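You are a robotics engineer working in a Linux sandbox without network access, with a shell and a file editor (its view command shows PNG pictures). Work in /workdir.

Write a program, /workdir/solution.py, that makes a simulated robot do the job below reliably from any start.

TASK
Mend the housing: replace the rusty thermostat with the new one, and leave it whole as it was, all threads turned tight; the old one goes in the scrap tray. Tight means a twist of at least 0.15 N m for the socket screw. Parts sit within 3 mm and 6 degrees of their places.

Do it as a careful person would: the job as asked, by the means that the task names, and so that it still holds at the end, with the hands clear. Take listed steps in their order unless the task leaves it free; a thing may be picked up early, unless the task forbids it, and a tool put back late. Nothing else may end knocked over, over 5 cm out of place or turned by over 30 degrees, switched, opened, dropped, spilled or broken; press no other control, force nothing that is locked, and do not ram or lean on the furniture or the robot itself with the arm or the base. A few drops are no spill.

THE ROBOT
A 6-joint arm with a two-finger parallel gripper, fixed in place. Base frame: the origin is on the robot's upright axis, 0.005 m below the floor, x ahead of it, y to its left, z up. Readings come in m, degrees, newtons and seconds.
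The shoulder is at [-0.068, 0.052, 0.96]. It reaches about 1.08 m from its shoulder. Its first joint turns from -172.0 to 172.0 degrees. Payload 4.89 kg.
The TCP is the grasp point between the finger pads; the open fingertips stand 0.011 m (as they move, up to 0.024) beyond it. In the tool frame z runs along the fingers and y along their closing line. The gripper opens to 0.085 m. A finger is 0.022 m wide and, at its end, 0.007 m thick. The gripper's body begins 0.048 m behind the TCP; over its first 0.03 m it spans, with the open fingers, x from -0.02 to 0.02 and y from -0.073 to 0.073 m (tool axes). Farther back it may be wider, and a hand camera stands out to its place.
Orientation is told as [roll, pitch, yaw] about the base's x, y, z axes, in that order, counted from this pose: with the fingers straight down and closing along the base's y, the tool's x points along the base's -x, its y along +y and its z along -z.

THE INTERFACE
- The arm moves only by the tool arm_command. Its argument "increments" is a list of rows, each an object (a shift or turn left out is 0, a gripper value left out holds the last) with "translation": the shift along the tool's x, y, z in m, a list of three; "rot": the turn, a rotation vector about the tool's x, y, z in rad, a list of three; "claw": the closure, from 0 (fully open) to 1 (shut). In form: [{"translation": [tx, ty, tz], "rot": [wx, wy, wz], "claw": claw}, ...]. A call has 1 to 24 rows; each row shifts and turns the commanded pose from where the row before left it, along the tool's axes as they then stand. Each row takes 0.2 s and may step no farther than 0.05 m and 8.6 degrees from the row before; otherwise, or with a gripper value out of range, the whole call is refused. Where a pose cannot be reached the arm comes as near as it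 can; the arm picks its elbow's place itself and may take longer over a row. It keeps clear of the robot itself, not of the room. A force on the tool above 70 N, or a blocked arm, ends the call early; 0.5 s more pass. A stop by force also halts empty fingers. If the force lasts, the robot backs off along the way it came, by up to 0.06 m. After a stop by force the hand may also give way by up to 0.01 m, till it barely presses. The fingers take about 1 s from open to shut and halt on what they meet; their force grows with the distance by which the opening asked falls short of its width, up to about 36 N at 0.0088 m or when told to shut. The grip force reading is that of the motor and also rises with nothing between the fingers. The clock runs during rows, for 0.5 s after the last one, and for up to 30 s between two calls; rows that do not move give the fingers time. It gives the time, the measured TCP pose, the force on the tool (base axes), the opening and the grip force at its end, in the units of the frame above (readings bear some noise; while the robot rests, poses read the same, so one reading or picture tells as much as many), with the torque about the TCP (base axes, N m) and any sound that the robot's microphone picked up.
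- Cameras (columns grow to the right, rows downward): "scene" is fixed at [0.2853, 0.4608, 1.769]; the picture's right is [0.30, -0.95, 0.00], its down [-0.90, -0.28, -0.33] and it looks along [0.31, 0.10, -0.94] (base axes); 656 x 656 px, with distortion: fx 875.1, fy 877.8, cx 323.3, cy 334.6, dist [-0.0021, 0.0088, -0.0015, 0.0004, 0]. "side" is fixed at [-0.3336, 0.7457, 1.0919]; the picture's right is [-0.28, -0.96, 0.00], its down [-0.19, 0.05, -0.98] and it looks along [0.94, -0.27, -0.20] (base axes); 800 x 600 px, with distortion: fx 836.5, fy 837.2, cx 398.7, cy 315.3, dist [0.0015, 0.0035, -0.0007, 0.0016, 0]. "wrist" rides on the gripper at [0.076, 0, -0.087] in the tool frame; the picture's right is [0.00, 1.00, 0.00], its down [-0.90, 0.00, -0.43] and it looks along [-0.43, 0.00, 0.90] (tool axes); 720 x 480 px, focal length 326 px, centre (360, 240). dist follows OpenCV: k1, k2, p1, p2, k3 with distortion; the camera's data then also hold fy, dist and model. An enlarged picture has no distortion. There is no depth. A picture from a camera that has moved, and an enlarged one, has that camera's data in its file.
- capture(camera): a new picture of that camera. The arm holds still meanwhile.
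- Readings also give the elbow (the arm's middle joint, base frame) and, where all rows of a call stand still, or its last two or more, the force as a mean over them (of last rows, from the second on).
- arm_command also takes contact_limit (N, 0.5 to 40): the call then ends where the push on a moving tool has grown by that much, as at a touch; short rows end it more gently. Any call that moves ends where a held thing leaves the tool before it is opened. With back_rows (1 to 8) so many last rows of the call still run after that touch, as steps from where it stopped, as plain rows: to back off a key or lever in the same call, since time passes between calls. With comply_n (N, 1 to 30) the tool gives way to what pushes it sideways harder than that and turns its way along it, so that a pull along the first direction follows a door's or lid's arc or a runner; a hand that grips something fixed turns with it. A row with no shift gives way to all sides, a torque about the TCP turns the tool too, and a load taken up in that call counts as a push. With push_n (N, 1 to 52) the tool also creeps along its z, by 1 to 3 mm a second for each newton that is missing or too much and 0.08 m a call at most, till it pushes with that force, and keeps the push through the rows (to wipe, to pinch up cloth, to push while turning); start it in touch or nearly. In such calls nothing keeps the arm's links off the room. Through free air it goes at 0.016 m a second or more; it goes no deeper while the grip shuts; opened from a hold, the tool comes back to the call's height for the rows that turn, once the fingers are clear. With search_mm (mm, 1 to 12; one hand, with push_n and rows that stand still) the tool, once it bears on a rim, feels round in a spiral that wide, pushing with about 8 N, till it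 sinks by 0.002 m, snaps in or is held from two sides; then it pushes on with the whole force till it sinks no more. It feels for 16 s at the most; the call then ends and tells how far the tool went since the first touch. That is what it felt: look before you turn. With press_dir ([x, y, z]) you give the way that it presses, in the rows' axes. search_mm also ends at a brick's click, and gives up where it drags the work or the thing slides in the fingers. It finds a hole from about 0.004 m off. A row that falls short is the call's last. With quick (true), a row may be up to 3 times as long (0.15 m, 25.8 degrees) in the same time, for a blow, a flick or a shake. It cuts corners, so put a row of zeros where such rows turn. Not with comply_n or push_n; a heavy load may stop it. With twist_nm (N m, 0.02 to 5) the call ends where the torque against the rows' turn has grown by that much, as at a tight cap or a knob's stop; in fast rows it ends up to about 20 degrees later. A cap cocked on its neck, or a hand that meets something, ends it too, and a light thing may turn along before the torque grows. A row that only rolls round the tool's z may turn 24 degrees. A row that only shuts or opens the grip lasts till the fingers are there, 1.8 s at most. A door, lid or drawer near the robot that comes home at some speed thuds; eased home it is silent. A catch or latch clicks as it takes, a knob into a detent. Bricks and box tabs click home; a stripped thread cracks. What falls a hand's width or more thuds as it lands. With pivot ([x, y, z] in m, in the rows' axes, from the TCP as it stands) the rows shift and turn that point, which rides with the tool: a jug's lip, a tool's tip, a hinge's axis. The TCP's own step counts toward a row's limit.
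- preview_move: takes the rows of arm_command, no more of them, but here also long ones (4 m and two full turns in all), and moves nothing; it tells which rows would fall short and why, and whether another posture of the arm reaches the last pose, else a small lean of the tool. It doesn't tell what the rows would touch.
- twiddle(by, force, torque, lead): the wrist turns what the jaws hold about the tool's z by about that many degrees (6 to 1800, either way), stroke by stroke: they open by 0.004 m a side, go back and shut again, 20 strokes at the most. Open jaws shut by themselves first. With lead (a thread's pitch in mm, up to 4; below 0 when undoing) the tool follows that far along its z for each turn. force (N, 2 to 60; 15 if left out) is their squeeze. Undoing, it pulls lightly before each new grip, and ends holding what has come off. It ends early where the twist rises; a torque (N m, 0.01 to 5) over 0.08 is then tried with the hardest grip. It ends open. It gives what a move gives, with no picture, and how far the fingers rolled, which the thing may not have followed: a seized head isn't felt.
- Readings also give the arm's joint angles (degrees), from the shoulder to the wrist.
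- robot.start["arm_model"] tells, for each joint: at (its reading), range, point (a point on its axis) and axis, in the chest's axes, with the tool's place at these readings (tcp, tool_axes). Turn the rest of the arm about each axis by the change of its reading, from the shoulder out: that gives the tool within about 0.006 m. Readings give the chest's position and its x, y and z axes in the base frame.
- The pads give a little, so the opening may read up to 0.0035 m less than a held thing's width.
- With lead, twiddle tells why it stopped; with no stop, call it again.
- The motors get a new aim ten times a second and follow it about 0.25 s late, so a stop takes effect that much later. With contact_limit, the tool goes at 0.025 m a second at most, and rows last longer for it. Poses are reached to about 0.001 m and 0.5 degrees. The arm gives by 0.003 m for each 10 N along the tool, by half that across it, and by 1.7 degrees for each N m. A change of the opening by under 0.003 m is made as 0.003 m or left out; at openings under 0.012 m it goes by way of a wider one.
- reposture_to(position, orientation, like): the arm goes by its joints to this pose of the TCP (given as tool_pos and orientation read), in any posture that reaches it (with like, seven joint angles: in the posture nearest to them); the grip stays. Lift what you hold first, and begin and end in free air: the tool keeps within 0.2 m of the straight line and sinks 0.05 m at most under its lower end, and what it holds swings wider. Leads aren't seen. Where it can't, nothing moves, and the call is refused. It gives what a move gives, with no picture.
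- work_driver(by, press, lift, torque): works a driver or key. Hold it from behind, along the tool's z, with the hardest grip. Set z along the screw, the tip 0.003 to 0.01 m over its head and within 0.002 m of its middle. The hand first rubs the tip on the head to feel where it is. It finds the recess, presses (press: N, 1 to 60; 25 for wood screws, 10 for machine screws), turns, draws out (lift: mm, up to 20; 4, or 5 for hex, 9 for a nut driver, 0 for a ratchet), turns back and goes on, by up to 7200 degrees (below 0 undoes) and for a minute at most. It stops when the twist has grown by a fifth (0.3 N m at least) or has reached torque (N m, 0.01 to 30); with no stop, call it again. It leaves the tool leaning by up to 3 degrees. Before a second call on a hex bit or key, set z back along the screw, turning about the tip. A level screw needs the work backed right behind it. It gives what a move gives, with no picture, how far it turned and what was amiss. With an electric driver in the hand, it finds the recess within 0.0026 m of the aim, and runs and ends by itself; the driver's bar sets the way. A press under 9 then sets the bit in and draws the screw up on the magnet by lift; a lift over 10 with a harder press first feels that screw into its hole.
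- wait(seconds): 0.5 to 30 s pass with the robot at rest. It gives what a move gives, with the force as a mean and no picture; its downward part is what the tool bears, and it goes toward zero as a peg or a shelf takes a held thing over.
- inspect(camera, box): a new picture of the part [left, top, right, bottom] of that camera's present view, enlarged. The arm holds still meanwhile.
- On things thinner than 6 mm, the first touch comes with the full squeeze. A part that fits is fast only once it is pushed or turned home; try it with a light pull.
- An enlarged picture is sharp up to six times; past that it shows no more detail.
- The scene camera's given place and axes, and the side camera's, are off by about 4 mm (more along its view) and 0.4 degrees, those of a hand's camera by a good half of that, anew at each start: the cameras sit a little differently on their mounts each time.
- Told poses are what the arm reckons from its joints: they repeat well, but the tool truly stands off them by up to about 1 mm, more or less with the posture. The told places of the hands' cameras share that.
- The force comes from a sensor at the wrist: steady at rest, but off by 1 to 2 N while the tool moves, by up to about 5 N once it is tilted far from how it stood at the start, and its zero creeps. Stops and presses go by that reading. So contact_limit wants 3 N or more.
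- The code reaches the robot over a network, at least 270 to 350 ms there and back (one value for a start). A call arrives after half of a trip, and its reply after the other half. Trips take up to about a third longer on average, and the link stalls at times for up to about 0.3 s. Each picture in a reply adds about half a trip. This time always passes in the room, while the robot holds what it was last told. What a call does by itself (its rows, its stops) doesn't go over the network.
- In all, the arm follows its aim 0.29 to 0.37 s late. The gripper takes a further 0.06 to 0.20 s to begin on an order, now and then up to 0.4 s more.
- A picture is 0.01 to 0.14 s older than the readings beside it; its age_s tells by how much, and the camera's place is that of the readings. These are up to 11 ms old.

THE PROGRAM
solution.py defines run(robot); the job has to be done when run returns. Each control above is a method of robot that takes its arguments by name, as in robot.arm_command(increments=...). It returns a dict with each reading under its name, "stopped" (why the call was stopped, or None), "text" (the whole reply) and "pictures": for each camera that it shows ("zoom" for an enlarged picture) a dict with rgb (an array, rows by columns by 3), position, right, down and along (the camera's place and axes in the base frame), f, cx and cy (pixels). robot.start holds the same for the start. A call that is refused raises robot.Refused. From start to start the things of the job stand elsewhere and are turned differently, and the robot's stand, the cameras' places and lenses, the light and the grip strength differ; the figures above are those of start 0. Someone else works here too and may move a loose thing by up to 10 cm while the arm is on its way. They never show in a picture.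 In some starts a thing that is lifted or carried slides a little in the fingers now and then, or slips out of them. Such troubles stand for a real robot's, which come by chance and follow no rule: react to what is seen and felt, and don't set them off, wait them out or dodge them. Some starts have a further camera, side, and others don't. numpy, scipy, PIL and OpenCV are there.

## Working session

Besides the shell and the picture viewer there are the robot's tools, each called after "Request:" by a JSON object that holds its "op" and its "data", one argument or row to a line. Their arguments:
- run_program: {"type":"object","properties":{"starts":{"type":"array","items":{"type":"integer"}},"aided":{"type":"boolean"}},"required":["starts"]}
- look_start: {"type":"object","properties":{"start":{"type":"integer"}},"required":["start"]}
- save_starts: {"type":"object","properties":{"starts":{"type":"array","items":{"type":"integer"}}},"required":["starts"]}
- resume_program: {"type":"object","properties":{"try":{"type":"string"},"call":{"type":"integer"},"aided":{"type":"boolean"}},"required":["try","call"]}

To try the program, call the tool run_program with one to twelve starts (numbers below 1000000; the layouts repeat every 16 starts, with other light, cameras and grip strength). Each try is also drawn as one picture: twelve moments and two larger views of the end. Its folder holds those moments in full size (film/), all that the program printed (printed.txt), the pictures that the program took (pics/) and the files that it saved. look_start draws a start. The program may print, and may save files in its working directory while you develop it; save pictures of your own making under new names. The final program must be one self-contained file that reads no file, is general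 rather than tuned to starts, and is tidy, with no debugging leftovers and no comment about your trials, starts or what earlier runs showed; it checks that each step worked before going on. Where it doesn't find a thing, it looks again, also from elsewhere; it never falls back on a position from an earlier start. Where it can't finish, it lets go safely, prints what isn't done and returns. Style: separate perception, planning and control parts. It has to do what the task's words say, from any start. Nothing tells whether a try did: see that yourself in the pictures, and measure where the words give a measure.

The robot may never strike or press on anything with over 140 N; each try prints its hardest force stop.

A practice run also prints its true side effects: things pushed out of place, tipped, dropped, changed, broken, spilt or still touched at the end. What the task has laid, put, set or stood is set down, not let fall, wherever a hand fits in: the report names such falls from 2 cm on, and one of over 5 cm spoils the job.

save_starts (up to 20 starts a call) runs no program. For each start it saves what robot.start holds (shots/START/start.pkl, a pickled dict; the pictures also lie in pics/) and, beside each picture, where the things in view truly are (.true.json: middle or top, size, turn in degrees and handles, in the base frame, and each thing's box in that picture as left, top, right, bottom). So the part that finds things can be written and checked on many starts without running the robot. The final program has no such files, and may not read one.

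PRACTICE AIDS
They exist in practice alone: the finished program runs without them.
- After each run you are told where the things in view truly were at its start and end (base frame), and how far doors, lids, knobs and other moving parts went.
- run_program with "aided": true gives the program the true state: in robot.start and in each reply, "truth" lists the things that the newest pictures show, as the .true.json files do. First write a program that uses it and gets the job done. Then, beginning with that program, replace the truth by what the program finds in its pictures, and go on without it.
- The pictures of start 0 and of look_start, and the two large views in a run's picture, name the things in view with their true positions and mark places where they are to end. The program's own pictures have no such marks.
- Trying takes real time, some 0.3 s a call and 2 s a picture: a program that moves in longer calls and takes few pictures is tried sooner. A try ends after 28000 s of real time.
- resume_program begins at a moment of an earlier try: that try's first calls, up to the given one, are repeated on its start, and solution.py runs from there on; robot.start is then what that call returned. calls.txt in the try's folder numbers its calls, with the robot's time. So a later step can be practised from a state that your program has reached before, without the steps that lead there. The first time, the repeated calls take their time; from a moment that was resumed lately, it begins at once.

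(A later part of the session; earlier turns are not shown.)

```bash
cd /workdir && wc -l src/* dev/hook.py dev/x_fumble.py && cat src/00_head* && cat src/40_job*
```

```text
  187 src/00_head.py
  522 src/10_perception.py
  196 src/20_planning.py
  132 src/30_control.py
  581 src/40_job.py
   75 dev/hook.py
   31 dev/x_fumble.py
 1724 total
"""Replace the rusty thermostat in the housing with the new one.

Lengths are in metres and angles in degrees.  The housing frame lies on the bench under the
middle of the housing; its x axis runs through both screws toward the stand of the hex key.
"""
import contextlib
import itertools
from collections import namedtuple

import cv2
import numpy as np
from scipy.ndimage import map_coordinates
from scipy.optimize import least_squares
from scipy.spatial import ConvexHull
from scipy.spatial.transform import Rotation

# ======================================================================================
# Shapes of the parts and of the hand
# ======================================================================================

UP = np.array([0.0, 0.0, 1.0])

PLATE_HALF = (0.085, 0.065)
PLATE_EDGE_Z = 0.0065
PLATE_TOP = 0.008
PLATE_BOLTS = [(x, y, 0.009) for x in (-0.073, 0.073) for y in (-0.053, 0.053)]
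BOLT_RADIUS = 0.00815

STAND_MIDDLE = (0.185, 0.015, 0.0025)
STAND_HALF = (0.054, 0.0402)
STAND_BOLTS = [(0.185, -0.015, 0.005), (0.185, 0.045, 0.005)]
STAND_TOP = 0.018
STAND_HOLES = {1: (0.177, 0.015, 0.004), -1: (0.147, 0.015, 0.004)}

KEY_SLEEVE = (0.219, 0.015)
SLEEVE_TOP = 0.045
KEY_LENGTH = 0.110
HANDLE_HALF = (0.0399, 0.00895, 0.0101)
HANDLE_ROUNDING = 0.0054

SCREW_SPACING = 0.048
SCREW_SEAT = 0.051
SCREW_HEAD = 0.013
SCREW_LENGTH = 0.028
SOCKET_DEPTH = 0.005
THREAD_PITCH = 0.00125
THREAD_LENGTH = 0.007

OUTLET_SEAT = 0.058
OUTLET_HEIGHT = 0.072
OUTLET_FLANGE = 0.013
OUTLET_BORE = 0.0139
OUTLET_NECK = 0.034

THERMOSTAT_SEAT = 0.024
THERMOSTAT_HEIGHT = 0.0566
THERMOSTAT_DISC = (0.02413, 0.0335)
THERMOSTAT_SEAL = (0.0275, 0.032)
BRIDGE_WIDTH = 0.012

TRAY_HALF = (0.070, 0.055)
TRAY_RIM = 0.034
TRAY_FLOOR = 0.004

FULL_OPENING = 0.0852
FINGERTIP = 0.024


class Pose:
    """A rigid frame; calling it takes points from that frame to its parent's."""

    def __init__(self, position=(0, 0, 0), rotation=np.eye(3)):
        self.position = np.array(position, float)
        self.rotation = np.array(rotation, float)

    @classmethod
    def upright(cls, position, yaw):
        return cls(position, Rotation.from_euler("z", yaw, degrees=True).as_matrix())

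    @classmethod
    def nudge(cls, shift=(0, 0, 0), turn=(0, 0, 0)):
        return cls(shift, Rotation.from_rotvec(turn, degrees=True).as_matrix())

    def __call__(self, points):
        return np.asarray(points, float) @ self.rotation.T + self.position

    def __matmul__(self, other):
        return Pose(self(other.position), self.rotation @ other.rotation)

    def local(self, points):
        return (np.asarray(points, float) - self.position) @ self.rotation

    def inverse(self):
        return Pose(self.local((0, 0, 0)), self.rotation.T)

    def shifted(self, by):
        return Pose(self.position + by, self.rotation)

    @property
    def yaw(self):
        return float(np.degrees(np.arctan2(self.rotation[1, 0], self.rotation[0, 0])))

    @property
    def tilt(self):
        return float(np.degrees(np.arccos(np.clip(self.rotation[2, 2], -1, 1))))

    @property
    def turn(self):
        return Rotation.from_matrix(self.rotation).as_rotvec(degrees=True)


def wrapped(angle, period=360.0):
    return (angle + period / 2) % period - period / 2


def drum(*profile, middle=(0, 0)):
    """A convex solid that is round about an upright; its profile is given as pairs of height and radius."""
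    return ConvexHull([(middle[0] + radius * np.cos(angle), middle[1] + radius * np.sin(angle), z)
                       for z, radius in profile for angle in np.radians(np.arange(0, 360, 15))])


def block(*profile, middle=(0, 0)):
    """A convex solid of level rectangles, each given by its height and its half sides."""
    return ConvexHull([(middle[0] + i * x, middle[1] + j * y, z) for z, x, y in profile for i in (1, -1) for j in (1, -1)])


def corners_of(solids):
    return np.concatenate([solid.points for solid in solids])


def flange(low, high):
    ears = [drum((low, 0.012), (high, 0.012), middle=(x, 0)) for x in (SCREW_SPACING, -SCREW_SPACING)]
    return ConvexHull(corners_of([drum((low, 0.036), (high, 0.036)), *ears]))


def pipe(bearing, length, radius):
    along = block((0.028 - radius, length / 2, radius), (0.028 + radius, length / 2, radius), middle=(length / 2, 0))
    return ConvexHull(Pose.upright((0, 0, 0), bearing)(along.points))


# A body is made of convex solids.  Its rims are the level circles (x, z, radius) that show on it.
# Let go at a tilt of less than steady, it stands; else it comes to rest at a tilt of toppled.
Body = namedtuple("Body", "solids height rims steady toppled is_round")

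SCREW_BODY = Body(
    [drum((0, 0.003), (0.0012, 0.004), (0.02, 0.004)), drum((0.02, 0.0065), (0.0272, 0.0065), (0.028, 0.0058))],
    SCREW_LENGTH, [(0, 0.028, 0.0034), (0, 0.0276, 0.0062), (0, 0.02, 0.0065), (0, 0, 0.003)], 10, 81, True)
THERMOSTAT_BODY = Body(
    [drum((0, 0.017), (0.002, 0.017)), drum((0.011, 0.0115), (0.029, 0.0115)),
     drum((0.029, 0.026), (0.0305, 0.0275), (0.0325, 0.0275), (0.034, 0.026)),
     block((0.034, 0.0225, 0.006), (THERMOSTAT_HEIGHT, 0.009, 0.006))],
    THERMOSTAT_HEIGHT, [(0, 0.034, 0.0241), (0, 0.029, 0.0241)], 22, 71, False)
KEY_BODY = Body(
    [drum((0, 0.0032), (0.072, 0.0032)), drum((0.072, 0.006), (0.09, 0.009)),
     block((0.09, 0.0365, 0.0055), (0.0935, *HANDLE_HALF[:2]), (0.1065, *HANDLE_HALF[:2]), (0.11, 0.0365, 0.0055))],
    KEY_LENGTH, [], 1, 90, False)
OUTLET_BODY = Body(
    [flange(0, 0.013), drum((0.013, 0.031), (0.024, 0.027), (0.036, 0.016)),
     drum((0.036, 0.016), (0.066, 0.0178), (OUTLET_HEIGHT, 0.016))],
    OUTLET_HEIGHT, [(0, OUTLET_HEIGHT, OUTLET_BORE)] + [(x, z, 0.005) for x in (0.048, -0.048) for z in (0, 0.013)],
    35, 108, False)

FIXED_SOLIDS = [block((0, *PLATE_HALF), (PLATE_TOP, *PLATE_HALF)), flange(0.048, OUTLET_SEAT),
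                pipe(90, 0.09, 0.016), pipe(-60, 0.06, 0.008), pipe(-120, 0.068, 0.008),
                block((0, *STAND_HALF), (0.003, *STAND_HALF), middle=STAND_MIDDLE),
                block((0, 0.054, 0.02), (STAND_TOP, 0.054, 0.02), middle=STAND_MIDDLE),
                drum((0, 0.008), (SLEEVE_TOP, 0.008), middle=KEY_SLEEVE),
                *(drum((0, 0.007), (bolt[2] + 0.004, 0.007), middle=bolt) for bolt in PLATE_BOLTS + STAND_BOLTS)]
TRAY_SOLIDS = [block((0, *TRAY_HALF), (TRAY_FLOOR, *TRAY_HALF)),
               *(block((0, 0.004, 0.055), (TRAY_RIM, 0.004, 0.055), middle=(x, 0)) for x in (0.067, -0.067)),
               *(block((0, 0.07, 0.004), (TRAY_RIM, 0.07, 0.004), middle=(0, y)) for y in (0.052, -0.052))]
LEAFLET_FOOT = 0.07
LEAFLET_SOLIDS = [block((0, 0.6, 0.2), (rise + 0.01, 0.6, 0.2), middle=(0, 0.2 + rise)) for rise in np.arange(0, 0.27, 0.01)]


class Trouble(Exception):
    """A step that could not be done."""


class Dropped(Trouble):
    """A held part has left the fingers."""


class OutOfReach(Trouble):
    """The arm fell short of a pose."""


# ======================================================================================
# The job
# ======================================================================================

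def first_found(find, views):
    return next(filter(None, map(find, views)), None)


class Job:
    def __init__(self, robot):
        self.arm = Arm(robot)
        self.housing = None
        self.places = {}
        self.tray = None
        self.loose = {}
        self.rounds = []
        self.carried = None
        self.held = None
        self.target = None
        self.undone = set()

    def at(self, x, y, z, yaw=0.0):
        """An upright pose, given in the housing frame."""
        return self.housing @ Pose.upright((x, y, z), yaw)

    def height(self, pose):
        return pose.position[2] - self.housing.position[2]

    def raised(self, pose, height):
        return pose.shifted((height - self.height(pose)) * UP)

    def terrain(self, without, leaflet=LEAFLET_FOOT):
        """The map of the bench, less one part."""
        things = {part.name: (self.places[part.name], part.body.solids) for part in PARTS if self.places.get(part.name)}
        things.update(self.loose, housing=(self.housing, FIXED_SOLIDS), tray=(self.tray, TRAY_SOLIDS),
                      leaflet=(self.at(0, leaflet, 0), LEAFLET_SOLIDS))
        return Terrain(self.housing, [thing for name, thing in things.items() if name != without.name])

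    def cross(self, goal, opening=None):
        """Rise clear of everything on the bench and go over a pose of the empty hand."""
        arm = self.arm
        if self.height(arm.aim) < TRAVEL_HEIGHT - 0.003:
            arm.move(self.raised(arm.aim, TRAVEL_HEIGHT), stride=0.02)
        arm.move(self.raised(goal, max(TRAVEL_HEIGHT, self.height(goal))), opening=opening)

    def within_reach(self, goal):
        return self.arm.can_reach(*(self.raised(pose, TRAVEL_HEIGHT) for pose in (self.arm.aim, goal)), goal)

    def go_to_look(self, goal):
        """Take the open hand to a pose, or as far toward it as the arm reaches."""
        for _ in range(12):
            if self.within_reach(goal):
                return self.cross(goal, FULL_OPENING)
            goal = goal.shifted(-0.03 * goal.position * (1, 1, 0))

    def travel(self, goal, opening=None):
        self.cross(goal, opening)
        if self.height(self.arm.aim) > self.height(goal) + 0.001:
            self.arm.move(goal, stride=0.02)

    def look_at(self, part, pose, margin=0.008):
        eye = pose.local((self.arm.pose @ self.arm.mount).position)
        points = pose(points_of(part.edges(eye)))
        return self.arm.look(np.concatenate([points + margin * way for way in (*np.eye(3), *-np.eye(3))]))

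    # ---- finding things ----

    def first_views(self):
        """Pictures of the room, from where the arm stands and then from over the bench."""
        arm = self.arm
        view = arm.look_from_above()
        yield view
        x, y, z = view.on_level(view.centre, arm.pose.position[2] + 0.06)
        for turn in (0, 25, -25, 50, -50):
            arm.move(Pose.upright(z * UP, np.degrees(np.arctan2(y, x)) + turn) @ Pose((0.6, 0, 0)))
            yield arm.look()
            yield arm.look_from_above()

    def bench_views(self):
        """Pictures of the bench from the hand camera, each from another place."""
        for x, y, z in ((0, -0.08, 0.26), (-0.15, -0.04, 0.23), (0.15, -0.04, 0.23), (0.16, -0.14, 0.2), (-0.2, -0.12, 0.2)):
            self.go_to_look(self.at(x, y, z, 90))
            yield self.arm.look()

    def seek(self, name, find, views=None):
        pose = first_found(find, views or self.bench_views())
        if pose is None:
            raise Trouble(f"the {name} was not found")
        return pose

    def survey(self):
        """Find the housing's frame: roughly, then from close by on several sides, and its height by touch."""
        arm = self.arm
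        self.housing = self.seek("housing", find_housing, self.first_views())
        self.housing = self.seek("housing", find_housing)
        sightings = []
        for place, edges in (((-0.03, 0, 0.175, 180), HOUSING_EDGES), ((0, 0, 0.18, 90), HOUSING_EDGES),
                             ((0.16, 0.015, 0.175, 90), STAND_EDGES), ((0.03, 0, 0.175, 0), HOUSING_EDGES)):
            arm.move(self.at(*place))
            sightings.append((arm.look(self.housing(points_of(edges))), edges))
        fit, arm.mount_error = calibrate(sightings, self.housing)
        self.housing = fit.pose
        if fit.support < 0.6:
            raise Trouble("the housing was not made out")
        fit, arm.mount_error = calibrate(sightings, self.housing.shifted(self.screw_lift(-1) * UP), level_known=True)
        self.housing = fit.pose
        self.places = {KEY.name: self.at(*KEY_SLEEVE, STAND_TOP), OUTLET.name: self.at(0, 0, OUTLET_SEAT),
                       OLD.name: self.at(0, 0, THERMOSTAT_SEAT),
                       **{screw.name: self.screw_place(side) for side, screw in SCREWS.items()}}

    def find_standing(self, part, view, frame, half=(0.45, 0.3)):
        return find_outlet(view, frame, half) if part is OUTLET else find_thermostat(view, frame, half, rusty=part is OLD)

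    def is_loose(self, part):
        place = self.places.get(part.name)
        return part in (NEW, OUTLET) and (place is None or self.height(place) < 0.001)

    def look_round(self):
        """Picture the bench from three places, and note where the loose things stand."""
        def tray_in(view):
            return find_tray(view, self.housing.position[2])

        views = list(itertools.islice(self.bench_views(), 3))
        self.rounds = self.rounds[:1] + self.rounds[-1:] + [views]
        self.tray = first_found(tray_in, views) or self.tray or self.seek("tray", tray_in)
        self.loose = {}
        for part in filter(self.is_loose, PARTS):
            place = first_found(lambda view: self.find_standing(part, view, self.housing), views)
            if place:
                self.loose[part.name] = (place, part.body.solids + [drum((0, 0.023), (part.body.height, 0.023))])

    def locate(self, part):
        """Search the bench for a part, and look at it from close by."""
        if self.is_loose(part):
            self.look_round()
        if part.name in self.loose:
            rough = self.raised(Pose(self.loose[part.name][0].position, self.housing.rotation), 0)
            self.go_to_look(rough @ Pose.upright((0, 0.03, TRAVEL_HEIGHT), 90))
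            view = self.arm.look(rough(points_of(rectangle(0.03 * UP, (part.radius + 0.02,) * 2, "light", 0))))
            place = self.find_standing(part, view, rough, (0.06, 0.06))
            place = place and self.ready_place(part, self.raised(place, 0))
            if place:
                return place
        return self.recover(part, [])

    def ready_place(self, part, pose):
        """The place of a part if it stands upright where its usual grip has room, else None."""
        if pose.tilt > 8:
            return None
        place = Pose.upright(pose(0.8 * part.body.height * UP) - 0.8 * part.body.height * UP, pose.yaw)
        place = self.raised(place, 0) if self.height(place) < 0.002 else place
        turns = range(0, 180, 15) if part.body.is_round else [0]
        terrain, points = self.terrain_about(part, pose), part.grip(hand_points(part.opening))
        for margin, turn in itertools.product((0.01, 0.004, 0.001), turns):
            turned = facing(place @ Pose.upright((0, 0, 0), turn), self.housing.yaw + 90 - part.grip.yaw)
            if terrain.headroom(turned(points), margin) > 0.001 and self.within_reach(turned @ part.grip):
                return turned
        return None

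    def seen_at(self, part, place):
        """Where the hand camera shows a part that should be at a place, or None if it is not there."""
        fit = check_place(self.look_at(part, place), part.edges, place)
< truncated lines 359-457 >
...          arm.feel(-self.height(arm.aim) * UP, stride=0.003)
        self.carried = self.carried._replace(opening=min(max(self.carried.opening, arm.opening + 0.01), FULL_OPENING))
        self.release(None)

    def set_down(self, spot, depth, snug=False):
        """Put the held part on a spot, as upright as the arm can."""
        part = self.carried
        terrain, points = self.terrain(part), hand_points(part.opening)
        for place in landings(part, self.held, spot):
            hand = self.hand_for(place)
            if terrain.headroom(hand(points), 0.004) > -0.002 and self.within_reach(hand):
                self.put(place, depth, snug)
                return place
        raise OutOfReach(f"the {part.name} cannot be brought to its place")

    def put(self, place, depth, snug=True):
        """Set the held part down in a seat that is so deep."""
        for x, y in ((0, 0), (0, 0), (1, 0), (-1, 0), (0, 1), (0, -1)):
            self.hover(place @ Pose((0.0012 * x, 0.0012 * y, depth + 0.007)))
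            if self.lower(place, snug):
                return self.release(place)
            self.lift(0.006)
        raise Trouble(f"the {self.carried.name} did not go down to its place")

    def sits(self, part, place):
        """Look whether a part that has just been put down is true in its seat."""
        self.arm.move(self.arm.aim.shifted(0.04 * UP), stride=0.015)
        self.arm.move(place.shifted(0.05 * UP) @ part.grip, opening=FULL_OPENING, stride=0.002)
        seen = self.seen_at(part, place)
        self.places[part.name] = seen and self.raised(seen, self.height(place))
        return (seen is not None and np.linalg.norm(place.local(seen.position)[:2]) < 0.002
                and np.radians(abs(wrapped(seen.yaw - place.yaw))) * part.radius < 0.0016)

    # ---- parts that have fallen ----

    def terrain_about(self, part, pose):
        """The map of the bench round a fallen part, which must lie in front of the leaflet."""
        return self.terrain(part, max(LEAFLET_FOOT, self.housing.local(pose(corners_of(part.body.solids)))[:, 1].max() + 0.03))

    def close_views(self, part, point):
        """Enlarged pictures of a place from several sides."""
        views = []
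        for yaw, back in ((-10, 0.09), (50, 0.09), (90, -0.04), (130, 0.09), (190, 0.09)):
            goal = self.raised(Pose.upright(point, self.housing.yaw + yaw), 0) @ Pose((-back, 0, 0))
            self.go_to_look(goal.shifted(max(TRAVEL_HEIGHT, self.housing.local(goal.position)[1] + 0.04) * UP))
            views.append(self.arm.look(point + (part.body.height + 0.01) * np.concatenate([np.eye(3), -np.eye(3)])))
        return views

    def search(self, part, hints):
        """Find a part however it lies: where the bench has changed, or at one of the hinted poses."""
        self.look_round()
        middle = part.body.height / 2 * UP
        twins = [(self.loose.get(other.name) or [self.places.get(other.name)])[0]
                 for other in PARTS if other.body is part.body and other.name != part.name]
        twins += [self.at(0, 0, OUTLET_SEAT - OUTLET_FLANGE)] * (part is OUTLET)
        recent, older = (changed_places(earlier, self.rounds[-1], self.housing, part.body.height) for earlier in self.rounds[-2::-1])
        tried, fits = [], []
        for point in recent[:2] + [hint(middle) for hint in hints] + recent[2:] + older:
            if all(np.linalg.norm(point - other) > 0.012 for other in tried):
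                tried.append(point)
                fit = find_body(self.close_views(part, point), part.body, point, self.housing.position[2] + np.array([0, PLATE_TOP]))
                note("FOUND", part.name, self.housing.local(point) * 1000, self.housing.local(fit.pose(middle)) * 1000, round(fit.pose.tilt), round(fit.support, 2))
                if all(np.linalg.norm(fit.pose(middle) - twin(middle)) > 0.007 for twin in twins if twin):
                    fits.append(fit)
                    if fit.support > 0.43:
                        break
        fits = [fit for fit in fits if fit.support > 0.33]
        if not fits:
            raise Trouble(f"the {part.name} was not found")
        return max(fits, key=lambda fit: fit.support).pose

    def pick_up(self, part, pose):
        """Pinch a part that lies at a pose and lift it; tells whether it is held."""
        arm = self.arm
        choices = pinch_choices(part, pose, self.terrain_about(part, pose))
        choice = next((choice for choice in choices if self.within_reach(pose @ choice.grip)), None)
        if choice is None:
            raise OutOfReach(f"the {part.name} lies where the hand cannot get at it")
        hand = pose @ choice.grip
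        note("PINCH", choice.width, choice.grip.position * 1000, round(choice.grip.tilt), "hand", round(hand.tilt), round(hand.yaw - self.housing.yaw), len(choices), [c is choice for c in choices].index(True))
        self.travel(hand.shifted(0.045 * UP), choice.opening)
        arm.feel(-0.037 * UP, stride=0.003) or arm.feel(-0.009 * UP)
        arm.follow([Step(arm.aim.shifted(0.001 * UP))])
        arm.set_fingers(0)
        if not arm.holds(choice):
            arm.set_fingers(choice.opening)
            return False
        self.carried, self.held = choice, choice.grip.inverse()
        self.lift(0.03)
        self.check_grip()
        return True

    def stand_up(self, part):
        """Set a part that has been picked up where it can be taken in the usual way."""
        if part is KEY and can_stand(part, self.held):
            return self.set_down(self.housing((*KEY_SLEEVE, STAND_TOP)), SLEEVE_TOP - STAND_TOP, snug=True)
        return self.set_down(free_place(self.terrain(part), [(0, 0, 0)], 0.11, self.arm.pose.position).position, 0.005)

    def recover(self, part, hints):
        """Find a part that has got away and bring it upright; gives its place."""
        for _ in range(6):
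            pose = self.search(part, hints)
            place = self.ready_place(part, pose)
            if place:
                return place
            hints = [pose]
            try:
                if self.pick_up(part, pose):
                    hints = [self.stand_up(part)]
            except Dropped:
                self.let_go()
        raise Trouble(f"the {part.name} could not be stood up")

    def persist(self, step):
        """Repeat a step till it tells that it has worked; a part that slips out on the way is recovered."""
        if not self.carried:
            self.look_round()
        for _ in range(4):
            try:
                if step():
                    return
            except Dropped:
                note("DROPPED")
                if self.carried:
                    part = self.carried
                    hints = [self.places[part.name], self.target]
                    self.let_go()
                    self.places[part.name] = self.recover(part, [hint for hint in hints if hint])
        raise Trouble("it failed again and again")

    # ---- the key ----

    def turn_key(self):
        """Swing the key's handle round in its sleeve, away from the holes that take the screws."""
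        place = self.at(*KEY_SLEEVE, STAND_TOP, 90)
        self.take(KEY)
        self.arm.move(place @ KEY.grip)
        self.release(place)
        return True

    def return_key(self, yaw=0.0):
        if not self.carried:
            self.take(KEY)
        self.put(self.at(*KEY_SLEEVE, STAND_TOP, yaw), SLEEVE_TOP - STAND_TOP)
        return True

    def key_over(self, side, lift):
        """Hold the key over a screw; where it has slid askew in the fingers, grip it anew in its sleeve."""
        for last in (False, False, True):
            if not self.carried:
                self.take(KEY)
                self.lift(SLEEVE_TOP - STAND_TOP)
            self.hover(self.at(side * SCREW_SPACING, 0, SCREW_SEAT + SCREW_LENGTH + lift + 0.005, 90))
            if last or (self.held.tilt < 3 and abs(self.held.position[0]) < 0.006):
                return
            self.return_key(90)

    def tighten(self, side):
        """Draw a screw up with the key, and prove the twist with the key still in the socket."""
        arm = self.arm
        self.key_over(side, 0)
        arm.drive(by=360, press=10, lift=5, torque=0.5)
        key = arm.pose @ self.held
        seated = abs(self.height(key) - (SCREW_SEAT + SCREW_LENGTH - SOCKET_DEPTH)) < 0.002
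        tight = seated and arm.wring(self.at(side * SCREW_SPACING, 0, 0), -30, 0.22)
        note("TIGHT", side, round(self.height(key) * 1000, 1), tight, arm.twist)
        if tight:
            arm.follow([Step(arm.aim @ Pose.upright((0, 0, 0), 4))])
        self.lift(0.01)
        return tight

    def crack(self, side):
        """Start a screw that is too tight for the fingers."""
        self.key_over(side, 0)
        self.arm.drive(by=-90, press=10, lift=5, torque=2)
        self.lift(0.01)
        return self.return_key(90)

    # ---- the screws ----

    def screw_place(self, side, lift=0.0):
        return self.at(side * SCREW_SPACING, 0, SCREW_SEAT + lift, 90 + 90 * side)

    def screw_lift(self, side):
        """Feel with the shut fingers how far a screw stands above its seat."""
        arm = self.arm
        touch = self.screw_place(side).shifted((SCREW_LENGTH + FINGERTIP) * UP)
        above = touch.shifted(0.014 * UP)
        if np.linalg.norm(touch.local(arm.aim.position)[:2]) < 0.005:
            arm.move(above, stride=0.01)
        else:
            self.travel(above, 0)
        arm.set_fingers(0)
        if not arm.feel(-0.024 * UP):
            raise Trouble("no screw was felt where there should be one")
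        lift = self.height(arm.pose) - self.height(touch)
        arm.move(arm.aim.shifted(0.007 * UP))
        note("LIFT", side, round(lift * 1000, 2))
        return lift

    def straddle(self, middle, way):
        """Bring the open fingers down beside a screw head from just above it, ready for a stroke."""
        arm = self.arm
        arm.move(self.raised(middle @ Pose.upright((0, 0, 0), -way * SWING), self.height(arm.aim)), opening=SCREW.opening)
        if arm.feel((self.height(middle) - self.height(arm.aim)) * UP, stride=0.002):
            raise Trouble("the fingers met something at a screw")

    def strokes(self, middle, way, count, **options):
        turn, back = stroke_steps(middle, way, **options)
        if self.arm.follow(count * (turn + back)):
            raise Trouble("the hand was stopped while turning a screw")

    def unscrew(self, side):
        """Turn a screw out with the fingers; tells whether it has come free and is held."""
        arm = self.arm
        lift = self.screw_lift(side)
        middle = self.screw_place(side) @ SCREW.grip
        self.straddle(middle, 1)
        self.strokes(middle, 1, 2, squeeze=SCREW.width)
        self.strokes(middle, 1, int((THREAD_LENGTH - lift) / STROKE_LEAD) - 1)
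        middle = middle.shifted(0.006 * UP)
        turn, back = stroke_steps(middle, 1, 0.0013)
        arm.move(turn[0].pose)
        for _ in range(14):
            arm.follow(turn)
            if not arm.feel(0.004 * UP) and arm.holds(SCREW):
                arm.set_fingers(0)
                self.places[SCREWS[side].name] = self.screw_place(side, THREAD_LENGTH)
                self.carried, self.held = SCREWS[side], SCREW.grip.inverse()
                self.undone.add(side)
                return True
            arm.follow(turn[-1:] + back)
        return False

    def remove_screw(self, side):
        if side in self.undone:
            self.take(SCREWS[side])
        elif not self.unscrew(side):
            if self.screw_lift(side) < THREAD_PITCH:
                self.persist(lambda: self.crack(side))
            return False
        self.lift(0.014)
        self.put(self.at(*STAND_HOLES[side]), STAND_TOP - STAND_HOLES[side][2])
        return True

    def insert_screw(self, side):
        self.take(SCREWS[side])
        self.lift(0.018)
        self.put(self.screw_place(side, THREAD_LENGTH), OUTLET_FLANGE)
        return True

    def run_down(self, side):
        """Turn a screw in with the fingers till its head is down."""
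        middle, lift = self.screw_place(side) @ SCREW.grip, THREAD_LENGTH
        for _ in range(4):
            self.straddle(middle.shifted(0.001 * UP), -1)
            self.strokes(middle.shifted(0.001 * UP), -1, 4, pull=-0.001)
            self.strokes(middle, -1, int(lift / STROKE_LEAD))
            lift = self.screw_lift(side)
            if lift < 0.0008:
                return
        raise Trouble("a screw did not run down its thread")

    # ---- the outlet and the thermostats ----

    def remove_outlet(self):
        self.take(OUTLET)
        self.lift(0.024)
        self.put(free_place(self.terrain(OUTLET), points_of(FLANGE_EDGES), 0.035, self.housing.position), 0.008, snug=False)
        return True

    def scrap_old(self):
        self.take(OLD)
        self.lift(0.039)
        place = self.set_down(self.tray((0, 0, TRAY_FLOOR)) * (0.99, 0.99, 1), TRAY_RIM)
        self.look_round()
        return np.all(np.abs(self.tray.local(place.position)[:2]) < np.subtract(TRAY_HALF, 0.025))

    def seat(self, part, height, depth):
        self.take(part)
        self.lift(0.01)
        place = facing(self.at(0, 0, height), self.places[part.name].yaw)
        self.put(place, depth)
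        return self.sits(part, place)

    def withdraw(self):
        self.cross(self.at(0, -0.1, 0.26, 90), FULL_OPENING)

    def plan(self):
        def again(step, *details):
            return lambda: self.persist(lambda: step(*details))

        return [
            ("find the housing", self.survey),
            ("turn the key aside", again(self.turn_key)),
            ("take the right screw out", again(self.remove_screw, 1)),
            ("take the left screw out", again(self.remove_screw, -1)),
            ("lift the outlet off", again(self.remove_outlet)),
            ("scrap the rusty thermostat", again(self.scrap_old)),
            ("seat the new thermostat", again(self.seat, NEW, THERMOSTAT_SEAT, 0.039)),
            ("put the outlet back", again(self.seat, OUTLET, OUTLET_SEAT, 0.024)),
            ("put the left screw in", again(self.insert_screw, -1)),
            ("run the left screw down", lambda: self.run_down(-1)),
            ("put the right screw in", again(self.insert_screw, 1)),
            ("run the right screw down", lambda: self.run_down(1)),
            ("tighten the left screw", again(self.tighten, -1)),
            ("tighten the right screw", again(self.tighten, 1)),
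            ("put the key back", again(self.return_key)),
            ("take the hand away", self.withdraw),
        ]


def run(robot):
    job = Job(robot)
    for name, step in job.plan():
        try:
            step()
        except (Trouble, robot.Refused) as trouble:
            print(f"Not done: {name}: {trouble}")
            return
    print("Done.")
```

```bash
cd /workdir && sed -n 168,280p src/40_job.py
```

```text
    def take(self, part):
        """Grip a part, wherever it has got to."""
        arm = self.arm
        sink = part.body.height - part.grip.position[2] + FINGERTIP + 0.007
        place = self.places.get(part.name)
        for _ in range(5):
            place = place or self.locate(part)
            loose = self.height(place) < 0.001
            self.travel(place.shifted(sink * UP) @ part.grip, part.opening)
            seen = self.seen_at(part, place)
            if loose and (seen is None or np.linalg.norm(place.local(seen.position)[:2]) > 0.002):
                place = seen and self.raised(seen, 0)
                continue
            if not arm.feel(-sink * UP, stride=0.002):
                arm.set_fingers(0)
                if arm.holds(part):
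                    self.places[part.name] = place
                    self.carried, self.held = part, part.grip.inverse()
                    return
                arm.set_fingers(part.opening)
            place = seen and self.raised(seen, self.height(place))
        raise Trouble(f"the {part.name} could not be gripped")

    def lift(self, depth):
        """Draw the held part out of its seat."""
        goal = self.height(self.arm.aim) + depth
        for _ in range(3):
            if not self.arm.feel((goal - self.height(self.arm.aim)) * UP, limit=10, stride=0.003):
                return
        raise Trouble(f"the {self.carried.name} is stuck")

    def check_grip(self):
        """See how the held part sits in the fingers; tells whether it has slid."""
        part, before = self.carried, self.held
        if not self.arm.holds(part):
            raise Dropped(f"the {part.name} is no longer held as it was")
        fit = fit_held(self.look_at(part, self.arm.pose @ before, 0.012), part.edges, before)
        note("HELD", part.name, (part.grip @ fit.pose).position * 1000, (part.grip @ fit.pose).turn, round(fit.support, 2))
        if fit.support > 0.4:
            self.held = fit.pose
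        change = before.inverse() @ self.held
        return np.linalg.norm(change.position) > 0.0008 or change.tilt > 1.5

    def hand_for(self, place):
        """The pose of the hand that brings the held part to a place.  A screw is left leaning."""
        hand = place @ self.held.inverse()
        if self.carried in SCREWS.values():
            hand = place.shifted(place.position - place(self.held.position))
        return hand

    def hover(self, place):
        """Bring the held part to a place in free air."""
        arm, part = self.arm, self.carried
        self.target = place
        points = np.concatenate([hand_points(part.width), self.held(corners_of(part.body.solids))])
        arm.move(*low_route(self.terrain(part), arm.aim, self.hand_for(place), arm.bearing, points), stride=0.026)
        self.check_grip()
        for _ in range(3):
            arm.move(self.hand_for(place), stride=0.015)
            if not self.check_grip():
                break

    def lower(self, place, snug):
        """Let the held part down by feel; tells whether it came to rest at the height of the place."""
        arm = self.arm

        def left():
            return self.height(arm.pose @ self.held) - self.height(place)

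        touched = left() > 0.011 and arm.feel((0.009 - left()) * UP, stride=0.0015)
        lean = (arm.pose @ self.held).rotation[:, 2] * (1, 1, 0)
        if self.carried in SCREWS.values() and left() < 0.011 and np.linalg.norm(lean) > 0.05:
            arm.feel(-0.022 * lean - 0.002 * UP, limit=15, stride=0.0005)
            touched = False
        touched = touched or arm.feel(-(left() + 0.007) * UP)
        note("LOWER", self.carried.name, touched, round(left() * 1000, 1))
        if snug and touched and left() > 0.0015:
            arm.ease_in()
            note("EASED", round(left() * 1000, 1))
        return touched and -0.008 < left() < (0.0025 if snug else 0.006)

    def release(self, place):
        self.arm.set_fingers(self.carried.opening)
        self.places[self.carried.name] = place
        self.loose.pop(self.carried.name, None)
        self.carried = None

    def let_go(self):
        """Open the fingers, after setting down whatever is still between them."""
        arm = self.arm
        arm.set_fingers(0)
        if arm.opening > 0.004:
            with contextlib.suppress(Dropped):
                arm.feel(-self.height(arm.aim) * UP, stride=0.003)
        self.carried = self.carried._replace(opening=min(max(self.carried.opening, arm.opening + 0.01), FULL_OPENING))
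        self.release(None)

    def set_down(self, spot, depth, snug=False):
        """Put the held part on a spot, as upright as the arm can."""
        part = self.carried
        terrain, points = self.terrain(part), hand_points(part.opening)
        for place in landings(part, self.held, spot):
            hand = self.hand_for(place)
            if terrain.headroom(hand(points), 0.004) > -0.002 and self.within_reach(hand):
                self.put(place, depth, snug)
                return place
        raise OutOfReach(f"the {part.name} cannot be brought to its place")

    def put(self, place, depth, snug=True):
        """Set the held part down in a seat that is so deep."""
        for x, y in ((0, 0), (0, 0), (1, 0), (-1, 0), (0, 1), (0, -1)):
            self.hover(place @ Pose((0.0012 * x, 0.0012 * y, depth + 0.007)))
            if self.lower(place, snug):
```

```bash
cd /workdir && cat src/20_planning.py src/30_control.py
```

```text
# ======================================================================================
# Planning
# ======================================================================================
# Poses of the hand have z up along the fingers and y along their closing line; the camera
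# stands out toward -x.  A part's origin is at its foot, and its grip is the hand's pose there.

Step = namedtuple("Step", "pose opening", defaults=[None])
Part = namedtuple("Part", "name edges body radius grip width opening pinches")
# A place on a part's axis where it can be pinched.  The closing line is rolled about that axis
# (None where any roll will do) and slanted toward it.
Pinch = namedtuple("Pinch", "height width roll slant", defaults=[None, 0])

KEY = Part("hex key", key_edges, KEY_BODY, HANDLE_HALF[0], Pose(0.107 * UP), 2 * HANDLE_HALF[1], 0.040,
           [Pinch(0.1, 2 * HANDLE_HALF[1], 0), Pinch(0.1, 2 * HANDLE_HALF[0], 90)])
OUTLET = Part("outlet", outlet_edges, OUTLET_BODY, 0.06, Pose.upright(0.075 * UP, 90), OUTLET_NECK, 0.055,
              [Pinch(0.06, OUTLET_NECK)])
OLD = Part("rusty thermostat", thermostat_edges, THERMOSTAT_BODY, THERMOSTAT_SEAL[0], Pose(0.066 * UP),
           BRIDGE_WIDTH, 0.030, [Pinch(0.051, BRIDGE_WIDTH, 0), Pinch(THERMOSTAT_SEAL[1], 2 * THERMOSTAT_SEAL[0])])
NEW = OLD._replace(name="new thermostat")
SCREW = Part("screw", screw_edges, SCREW_BODY, SCREW_HEAD / 2, Pose(0.0455 * UP), SCREW_HEAD, 0.020,
             [Pinch(0.024, SCREW_HEAD), Pinch(0.013, 0.008), Pinch(0.014, SCREW_LENGTH + 0.001, None, 81)])
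SCREWS = {1: SCREW._replace(name="right screw"), -1: SCREW._replace(name="left screw")}
PARTS = [KEY, OUTLET, OLD, NEW, *SCREWS.values()]

TRAVEL_HEIGHT = 0.175
CARRY_GAP = 0.012
PINCH_LEAN = 45.0
LANDING_LEAN = 54.0
SWING = 38.0
STROKE_LEAD = THREAD_PITCH * 2 * SWING / 360


class Terrain:
    """A map, in millimetre cells, of how high things stand on the bench."""

    HALF = np.array([600, 400])

    def __init__(self, housing, things):
        self.housing = housing
        tops = np.zeros(2 * self.HALF[::-1], np.float32)
        clouds = [pose(solid.points) for pose, solids in things for solid in solids]
        for cloud in sorted(clouds, key=lambda cloud: cloud[:, 2].max()):
            cv2.fillConvexPoly(tops, cv2.convexHull(self.cells(cloud)), cloud[:, 2].max() - housing.position[2])
        self.tops = {0: tops}
        self.room = cv2.distanceTransform((tops == 0).astype(np.uint8), cv2.DIST_L2, 5) / 1000

    def cells(self, points):
        return np.clip(np.round(self.housing.local(points)[:, :2] * 1000) + self.HALF, 0, 2 * self.HALF - 1).astype(np.int32)

    def headroom(self, points, margin):
        """How far some points could sink before one is level with something within the margin of it."""
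        if margin not in self.tops:
            width = 2 * round(margin * 1000) + 1
            self.tops[margin] = cv2.dilate(self.tops[0], cv2.getStructuringElement(cv2.MORPH_ELLIPSE, (width, width)))
        x, y = self.cells(points).T
        return (points[:, 2] - self.tops[margin][y, x]).min() - self.housing.position[2]

    def gap(self, points):
        """The level distance from some points to the nearest thing."""
        x, y = self.cells(points).T
        return self.room[y, x].min()


def fingertip(opening):
    """How far the fingertips stand beyond the TCP; they swing on links."""
    return np.sqrt(0.0575 ** 2 - (opening / 2 - 0.0056) ** 2) - 0.0575 + FINGERTIP


def hand_points(opening):
    """Points that fill the fingers, the gripper's body, the wrist and the camera."""
    tip, side = -fingertip(opening), opening / 2
    limbs = [[(tip, -0.011, 0.011, side, side + 0.007), (tip + 0.019, -0.011, 0.011, side, side + 0.008),
              (tip + 0.05, -0.014, 0.014, side, side + 0.03)],
             [(0.048, -0.02, 0.02, 0, 0.073), (0.078, -0.04, 0.04, 0, 0.073), (0.15, -0.045, 0.045, 0, 0.045),
              (0.19, -0.06, 0.06, 0, 0.06), (0.3, -0.06, 0.06, 0, 0.06)],
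             [(0.07, -0.1, -0.03, 0, 0.045), (0.12, -0.11, -0.03, 0, 0.045)]]
    return np.array([(x, y * way, z) for limb in limbs for low, high in zip(limb, limb[1:])
                     for z, left, right, inner, outer in np.linspace(low, high, 4)
                     for x in np.linspace(left, right, 5) for y in np.linspace(inner, outer, 4) for way in (1, -1)])


def straight_steps(start, goal, bearing, stride, opening=None):
    """Steps along a line; the wrist turns the way that keeps it within half a turn of the bearing."""
    yaws = [bearing + wrapped(pose.yaw - bearing) for pose in (start, goal)]
    leans = [(Pose.upright((0, 0, 0), -pose.yaw) @ pose).turn for pose in (start, goal)]
    turning = abs(yaws[1] - yaws[0]) + np.linalg.norm(leans[1] - leans[0])
    count = int(max(np.linalg.norm(goal.position - start.position) / stride - 1e-6, turning / 8)) + 1
    return [Step(Pose.upright(start.position + t * (goal.position - start.position), yaws[0] + t * (yaws[1] - yaws[0]))
                 @ Pose.nudge(turn=leans[0] + t * (leans[1] - leans[0])), opening)
            for t in np.arange(1, count + 1) / count]


def low_route(terrain, start, goal, bearing, points):
    """Poses that bring the hand, with some points riding on it, to above the goal, clearing things by a small gap."""
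    def profile(*stops):
        poses = [start] + [step.pose for ends in zip(stops, stops[1:]) for step in straight_steps(*ends, bearing, 0.015)]
        given = np.array([pose.position[2] for pose in poses])
        needed = given + CARRY_GAP - np.array([terrain.headroom(pose(points), 0.009) for pose in poses])
        needed[[0, -1]] = np.maximum(needed, given)[[0, -1]]
        apart = np.abs(np.subtract.outer(np.arange(len(poses)), np.arange(len(poses))))
        levels = (needed - 0.02 * np.maximum(apart - 1, 0)).max(1)
        return [pose.shifted(rise * UP) for pose, rise in zip(poses, levels - given)]

    straight = straight_steps(start, goal, bearing, 0.005)
    across = np.cross(UP, goal.position - start.position)
    across /= np.linalg.norm(across) + 1e-9
    turns = [straight[int(share * len(straight))].pose.shifted(offset * across)
             for share in (0.1, 0.3, 0.5, 0.7, 0.9) for offset in (-0.08, -0.04, 0.04, 0.08)]
    routes = [profile(start, goal)]
    routes += [profile(start, turn, goal) for turn in turns if -0.17 < terrain.housing.local(turn.position)[1] < 0.02]
    ground = min(pose.position[2] for route in routes for pose in route) - 0.02
    return min(routes, key=lambda route: sum((pose.position[2] - ground) ** 2 for pose in route))


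def pinch_choices(part, pose, terrain):
    """Ways to pinch a part that lies at a pose, as variants of the part; the best for standing it up come first."""
    level = Pose(rotation=pose.rotation).local(UP)
    level_roll = np.degrees(np.arctan2(level[1], level[0]))
    holds = sorted(((x, bite) for x in (0, 0.004, -0.004, 0.007, -0.007) for bite in (0.01, 0.007, 0.005, 0.0035, 0.0025)),
                   key=lambda hold: -min(hold[1], 0.011 - abs(hold[0])))

    def best_hold(turned, pinch, points):
        for x, bite in holds:
            grip = turned @ Pose((x, 0, fingertip(pinch.width) - bite))
            cloud = grip(points)
            if terrain.headroom(pose(cloud), 0.001) > 0.0005 and not any(
                    (cloud @ solid.equations[:, :3].T < -solid.equations[:, 3] - 0.001).all(1).any() for solid in part.body.solids):
                return grip, 4000 * min(bite, 0.011 - abs(x), 0.005) + 12 * (terrain.headroom(pose(cloud), 0.004) > 0.0005)
        return None, 0

    choices = []
    for rank, pinch in enumerate(part.pinches):
        opening = min(1.25 * pinch.width + 0.006, FULL_OPENING)
        points = np.concatenate([hand_points(opening), hand_points(pinch.width)[:160]])
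        rolls = level_roll + np.arange(0, 360 if pinch.slant else 180, 15) if pinch.roll is None else [pinch.roll]
        for roll, swing, side in itertools.product(rolls, range(-180, 180, 9), (0, 180)):
            turned = Pose.upright(pinch.height * UP, roll) @ Pose(
                rotation=Rotation.from_euler("XYZ", (pinch.slant, swing, side), degrees=True).as_matrix())
            hand = pose @ turned
            grip, firmness = best_hold(turned, pinch, points) if hand.tilt < PINCH_LEAN + 2 else (None, 0)
            if grip:
                merit = (firmness - 10 * rank - max(grip.tilt - PINCH_LEAN, 0) - 0.2 * grip.tilt - hand.tilt ** 2 / 300
                         - 40 * abs(hand.rotation[2, 1]) - 0.02 * abs(wrapped(hand.yaw - terrain.housing.yaw - 90)))
                choices.append((merit, part._replace(grip=grip, width=pinch.width, opening=opening,
                                                     edges=lambda eye: body_edges(part.body, eye))))
    return [choice for _, choice in sorted(choices, key=lambda pair: -pair[0])]


def can_stand(part, held):
    """Whether the hand can lean far enough to stand a held part on its foot."""
    return held.tilt < LANDING_LEAN + part.body.steady


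def landings(part, held, spot):
    """Poses in which to set a held part on a spot, the best first: on its foot if that can be, else on its side."""
    axis = held.rotation[:, 2]
    wanted = np.degrees(np.arctan2(-axis[0], axis[2]))
    lengthwise = abs(axis[1]) > 0.7
    if not lengthwise and not can_stand(part, held):
        wanted -= np.sign(wanted) * part.body.toppled
    leans = np.clip(wanted, -LANDING_LEAN, LANDING_LEAN) + np.arange(-108, 109, 6)
    for lean in sorted(leans[np.abs(leans) <= LANDING_LEAN], key=lambda lean: abs(lean - wanted)):
        for turn in (0, -90, 90) if lengthwise else (-90, 90, 0):
            pose = Pose.upright((0, 0, 0), np.degrees(np.arctan2(spot[1], spot[0])) + turn) @ Pose.nudge(turn=(0, lean, 0)) @ held
            yield pose.shifted(spot - (*pose(part.body.height / 2 * UP)[:2], pose(corners_of(part.body.solids))[:, 2].min()))


def free_place(terrain, points, room, near):
    """A place on the bench in front of the housing that leaves room round some points."""
    places = [terrain.housing @ Pose((x, y, 0)) for x in np.arange(-0.25, 0.26, 0.01) for y in np.arange(-0.16, -0.105, 0.01)]
    return max(places, key=lambda place: min(terrain.gap(place(points)), room) - 0.03 * np.linalg.norm(place.position - near))


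def roll_steps(middle, first, last, rise=(0.0, 0.0)):
    """Steps that roll the hand about its own axis between two angles, rising as it goes."""
    return [Step(middle @ Pose.upright((rise[0] + t * (rise[1] - rise[0])) * UP, first + t * (last - first)))
            for t in (0.31, 0.62, 0.93, 1, 1)]


def stroke_steps(middle, way, pull=0.0, squeeze=0.005):
    """The two halves of a finger stroke on a screw head: shut and turn, then open and swing back.

    way is 1 to undo and -1 to do up.  The swing is kept short of the outlet's neck.
    """
    rise = way * STROKE_LEAD + pull
    first, last = -way * SWING, way * SWING
    turn = [Step(middle @ Pose.upright((0, 0, 0), first), SCREW.width - squeeze)]
    turn += roll_steps(middle, first, last, (0, rise))
    return turn, [Step(turn[-1].pose, SCREW.opening)] + roll_steps(middle, last, first, (rise, 0))


def facing(pose, yaw):
    """The pose of a part that is alike at both ends, or its half turn if that is nearer to the yaw."""
    return pose @ Pose.upright((0, 0, 0), 180 * (abs(wrapped(pose.yaw - yaw)) > 90))


# ======================================================================================
# Control
# ======================================================================================

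class Arm:
    """Moves the hand, and keeps the pose that the robot was last told to take."""

    TOOL_AXES = np.array([-1.0, 1.0, -1.0])

    def __init__(self, robot):
        self.robot = robot
        self.reading = robot.start
        self.aim, self.aim_readings = self.pose, 3
        self.mount_error = Pose()
        self.lens = View(robot.capture(camera="wrist")["pictures"]["wrist"])
        self.mount = self.pose.inverse() @ self.lens.told

    @property
    def pose(self):
        turn = Rotation.from_euler("xyz", self.reading["orientation"], degrees=True)
        return Pose(self.reading["tool_pos"], turn.as_matrix())

    @property
    def bearing(self):
        return self.reading["joint angles"][0]

    @property
    def opening(self):
        return self.reading["gripper_width"]

    @property
    def twist(self):
        return self.reading["ft_torque"][2]

    def holds(self, part):
        return -0.004 < self.opening - part.width < 0.002

    def row(self, before, step):
        change = before.inverse() @ step.pose
        row = {"translation": np.round(self.TOOL_AXES * change.position, 7).tolist(),
               "rot": np.round(self.TOOL_AXES * np.radians(change.turn), 7).tolist()}
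        if step.opening is not None:
            row["claw"] = float(np.clip(1 - step.opening / FULL_OPENING, 0, 1))
        return row

    def forget_aim(self):
        self.aim, self.aim_readings = self.pose, 1

    def follow(self, steps, **options):
        """Go through the steps; gives why the robot stopped on the way, or None."""
        for first in range(0, len(steps), 24):
            part = steps[first:first + 24]
            poses = [self.aim] + [step.pose for step in part]
            self.reading = self.robot.arm_command(increments=list(map(self.row, poses, part)), **options)
            self.aim = poses[-1]
            stopped = self.reading["stopped"]
            if stopped:
                self.aim = self.pose
                if "row's line" not in stopped:
                    self.forget_aim()
                if "left the tool" in stopped:
                    raise Dropped("a part slipped out of the fingers")
                return stopped
        return None

    def steps_through(self, goals, stride, opening=None):
        return [step for start, goal in zip((self.aim, *goals), goals)
                for step in straight_steps(start, goal, self.bearing, stride, opening)]

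    def can_reach(self, *goals):
        steps = self.steps_through(goals, 0.1)
        steps = steps[::-1 - len(steps) // 24][::-1]
        rows = list(map(self.row, [self.aim] + [step.pose for step in steps], steps))
        return "fall short" not in self.robot.preview_move(increments=rows)["text"]

    def move(self, *goals, stride=0.035, opening=None):
        """Go through free air.  Readings scatter about the aim, so their running mean corrects it."""
        for route in (goals, goals[-1:]):
            stopped = self.follow(self.steps_through(route, stride, opening))
            if stopped:
                raise Trouble(f"the arm was stopped on its way ({stopped})")
            error = self.aim.inverse() @ self.pose
            if np.linalg.norm(error.position) < 0.004 and np.linalg.norm(error.turn) < 2:
                self.aim_readings = min(self.aim_readings + 1, 5)
                self.aim = self.aim @ Pose.nudge(error.position / self.aim_readings, error.turn / self.aim_readings)
                return
            self.forget_aim()
        raise OutOfReach("a place is out of the arm's reach")

    def feel(self, shift, limit=4.0, stride=0.001):
        """Go slowly in a straight line; tells whether something was in the way."""
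        start = self.aim
        stopped = self.follow(self.steps_through([start.shifted(shift)], stride), contact_limit=limit)
        if stopped and "row's line" in stopped:
            self.aim = start.shifted(shift * ((self.pose.position - start.position) @ shift) / (shift @ shift))
        return bool(stopped)

    def ease_in(self):
        """Push lightly and feel round till the held part sinks into its seat."""
        down = self.TOOL_AXES * (-UP @ self.aim.rotation)
        self.follow([Step(self.aim)] * 4, push_n=8, search_mm=3, press_dir=down.tolist())
        self.forget_aim()

    def wring(self, axis, angle, twist):
        """Turn slowly about a frame's z axis; tells whether that twist was met."""
        steps = [Step(axis @ Pose.upright((0, 0, 0), turn) @ axis.inverse() @ self.aim)
                 for turn in np.linspace(0, angle, 25)[1:]]
        return "torque" in (self.follow(steps, twist_nm=twist) or "")

    def set_fingers(self, opening):
        self.follow([Step(self.aim, opening), Step(self.aim), Step(self.aim)])

    def drive(self, **options):
        self.reading = self.robot.work_driver(**options)
        self.forget_aim()

    def look(self, points=None):
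        """A picture from the hand camera, enlarged on some points if they are given."""
        if points is None:
            picture = self.robot.capture(camera="wrist")["pictures"]["wrist"]
        else:
            self.lens.pose = self.pose @ self.mount @ self.mount_error
            pixels = self.lens.project(points)
            low = np.clip(pixels.min(0) - 12, 0, self.lens.size - 40)
            high = np.clip(pixels.max(0) + 12, low + 40, self.lens.size)
            picture = self.robot.inspect(camera="wrist", box=[int(edge) for edge in (*low, *high)])["pictures"]["zoom"]
        return View(picture, self.mount_error, self.pose, self.opening)

    def look_from_above(self):
        return View(self.robot.capture(camera="scene")["pictures"]["scene"])
```

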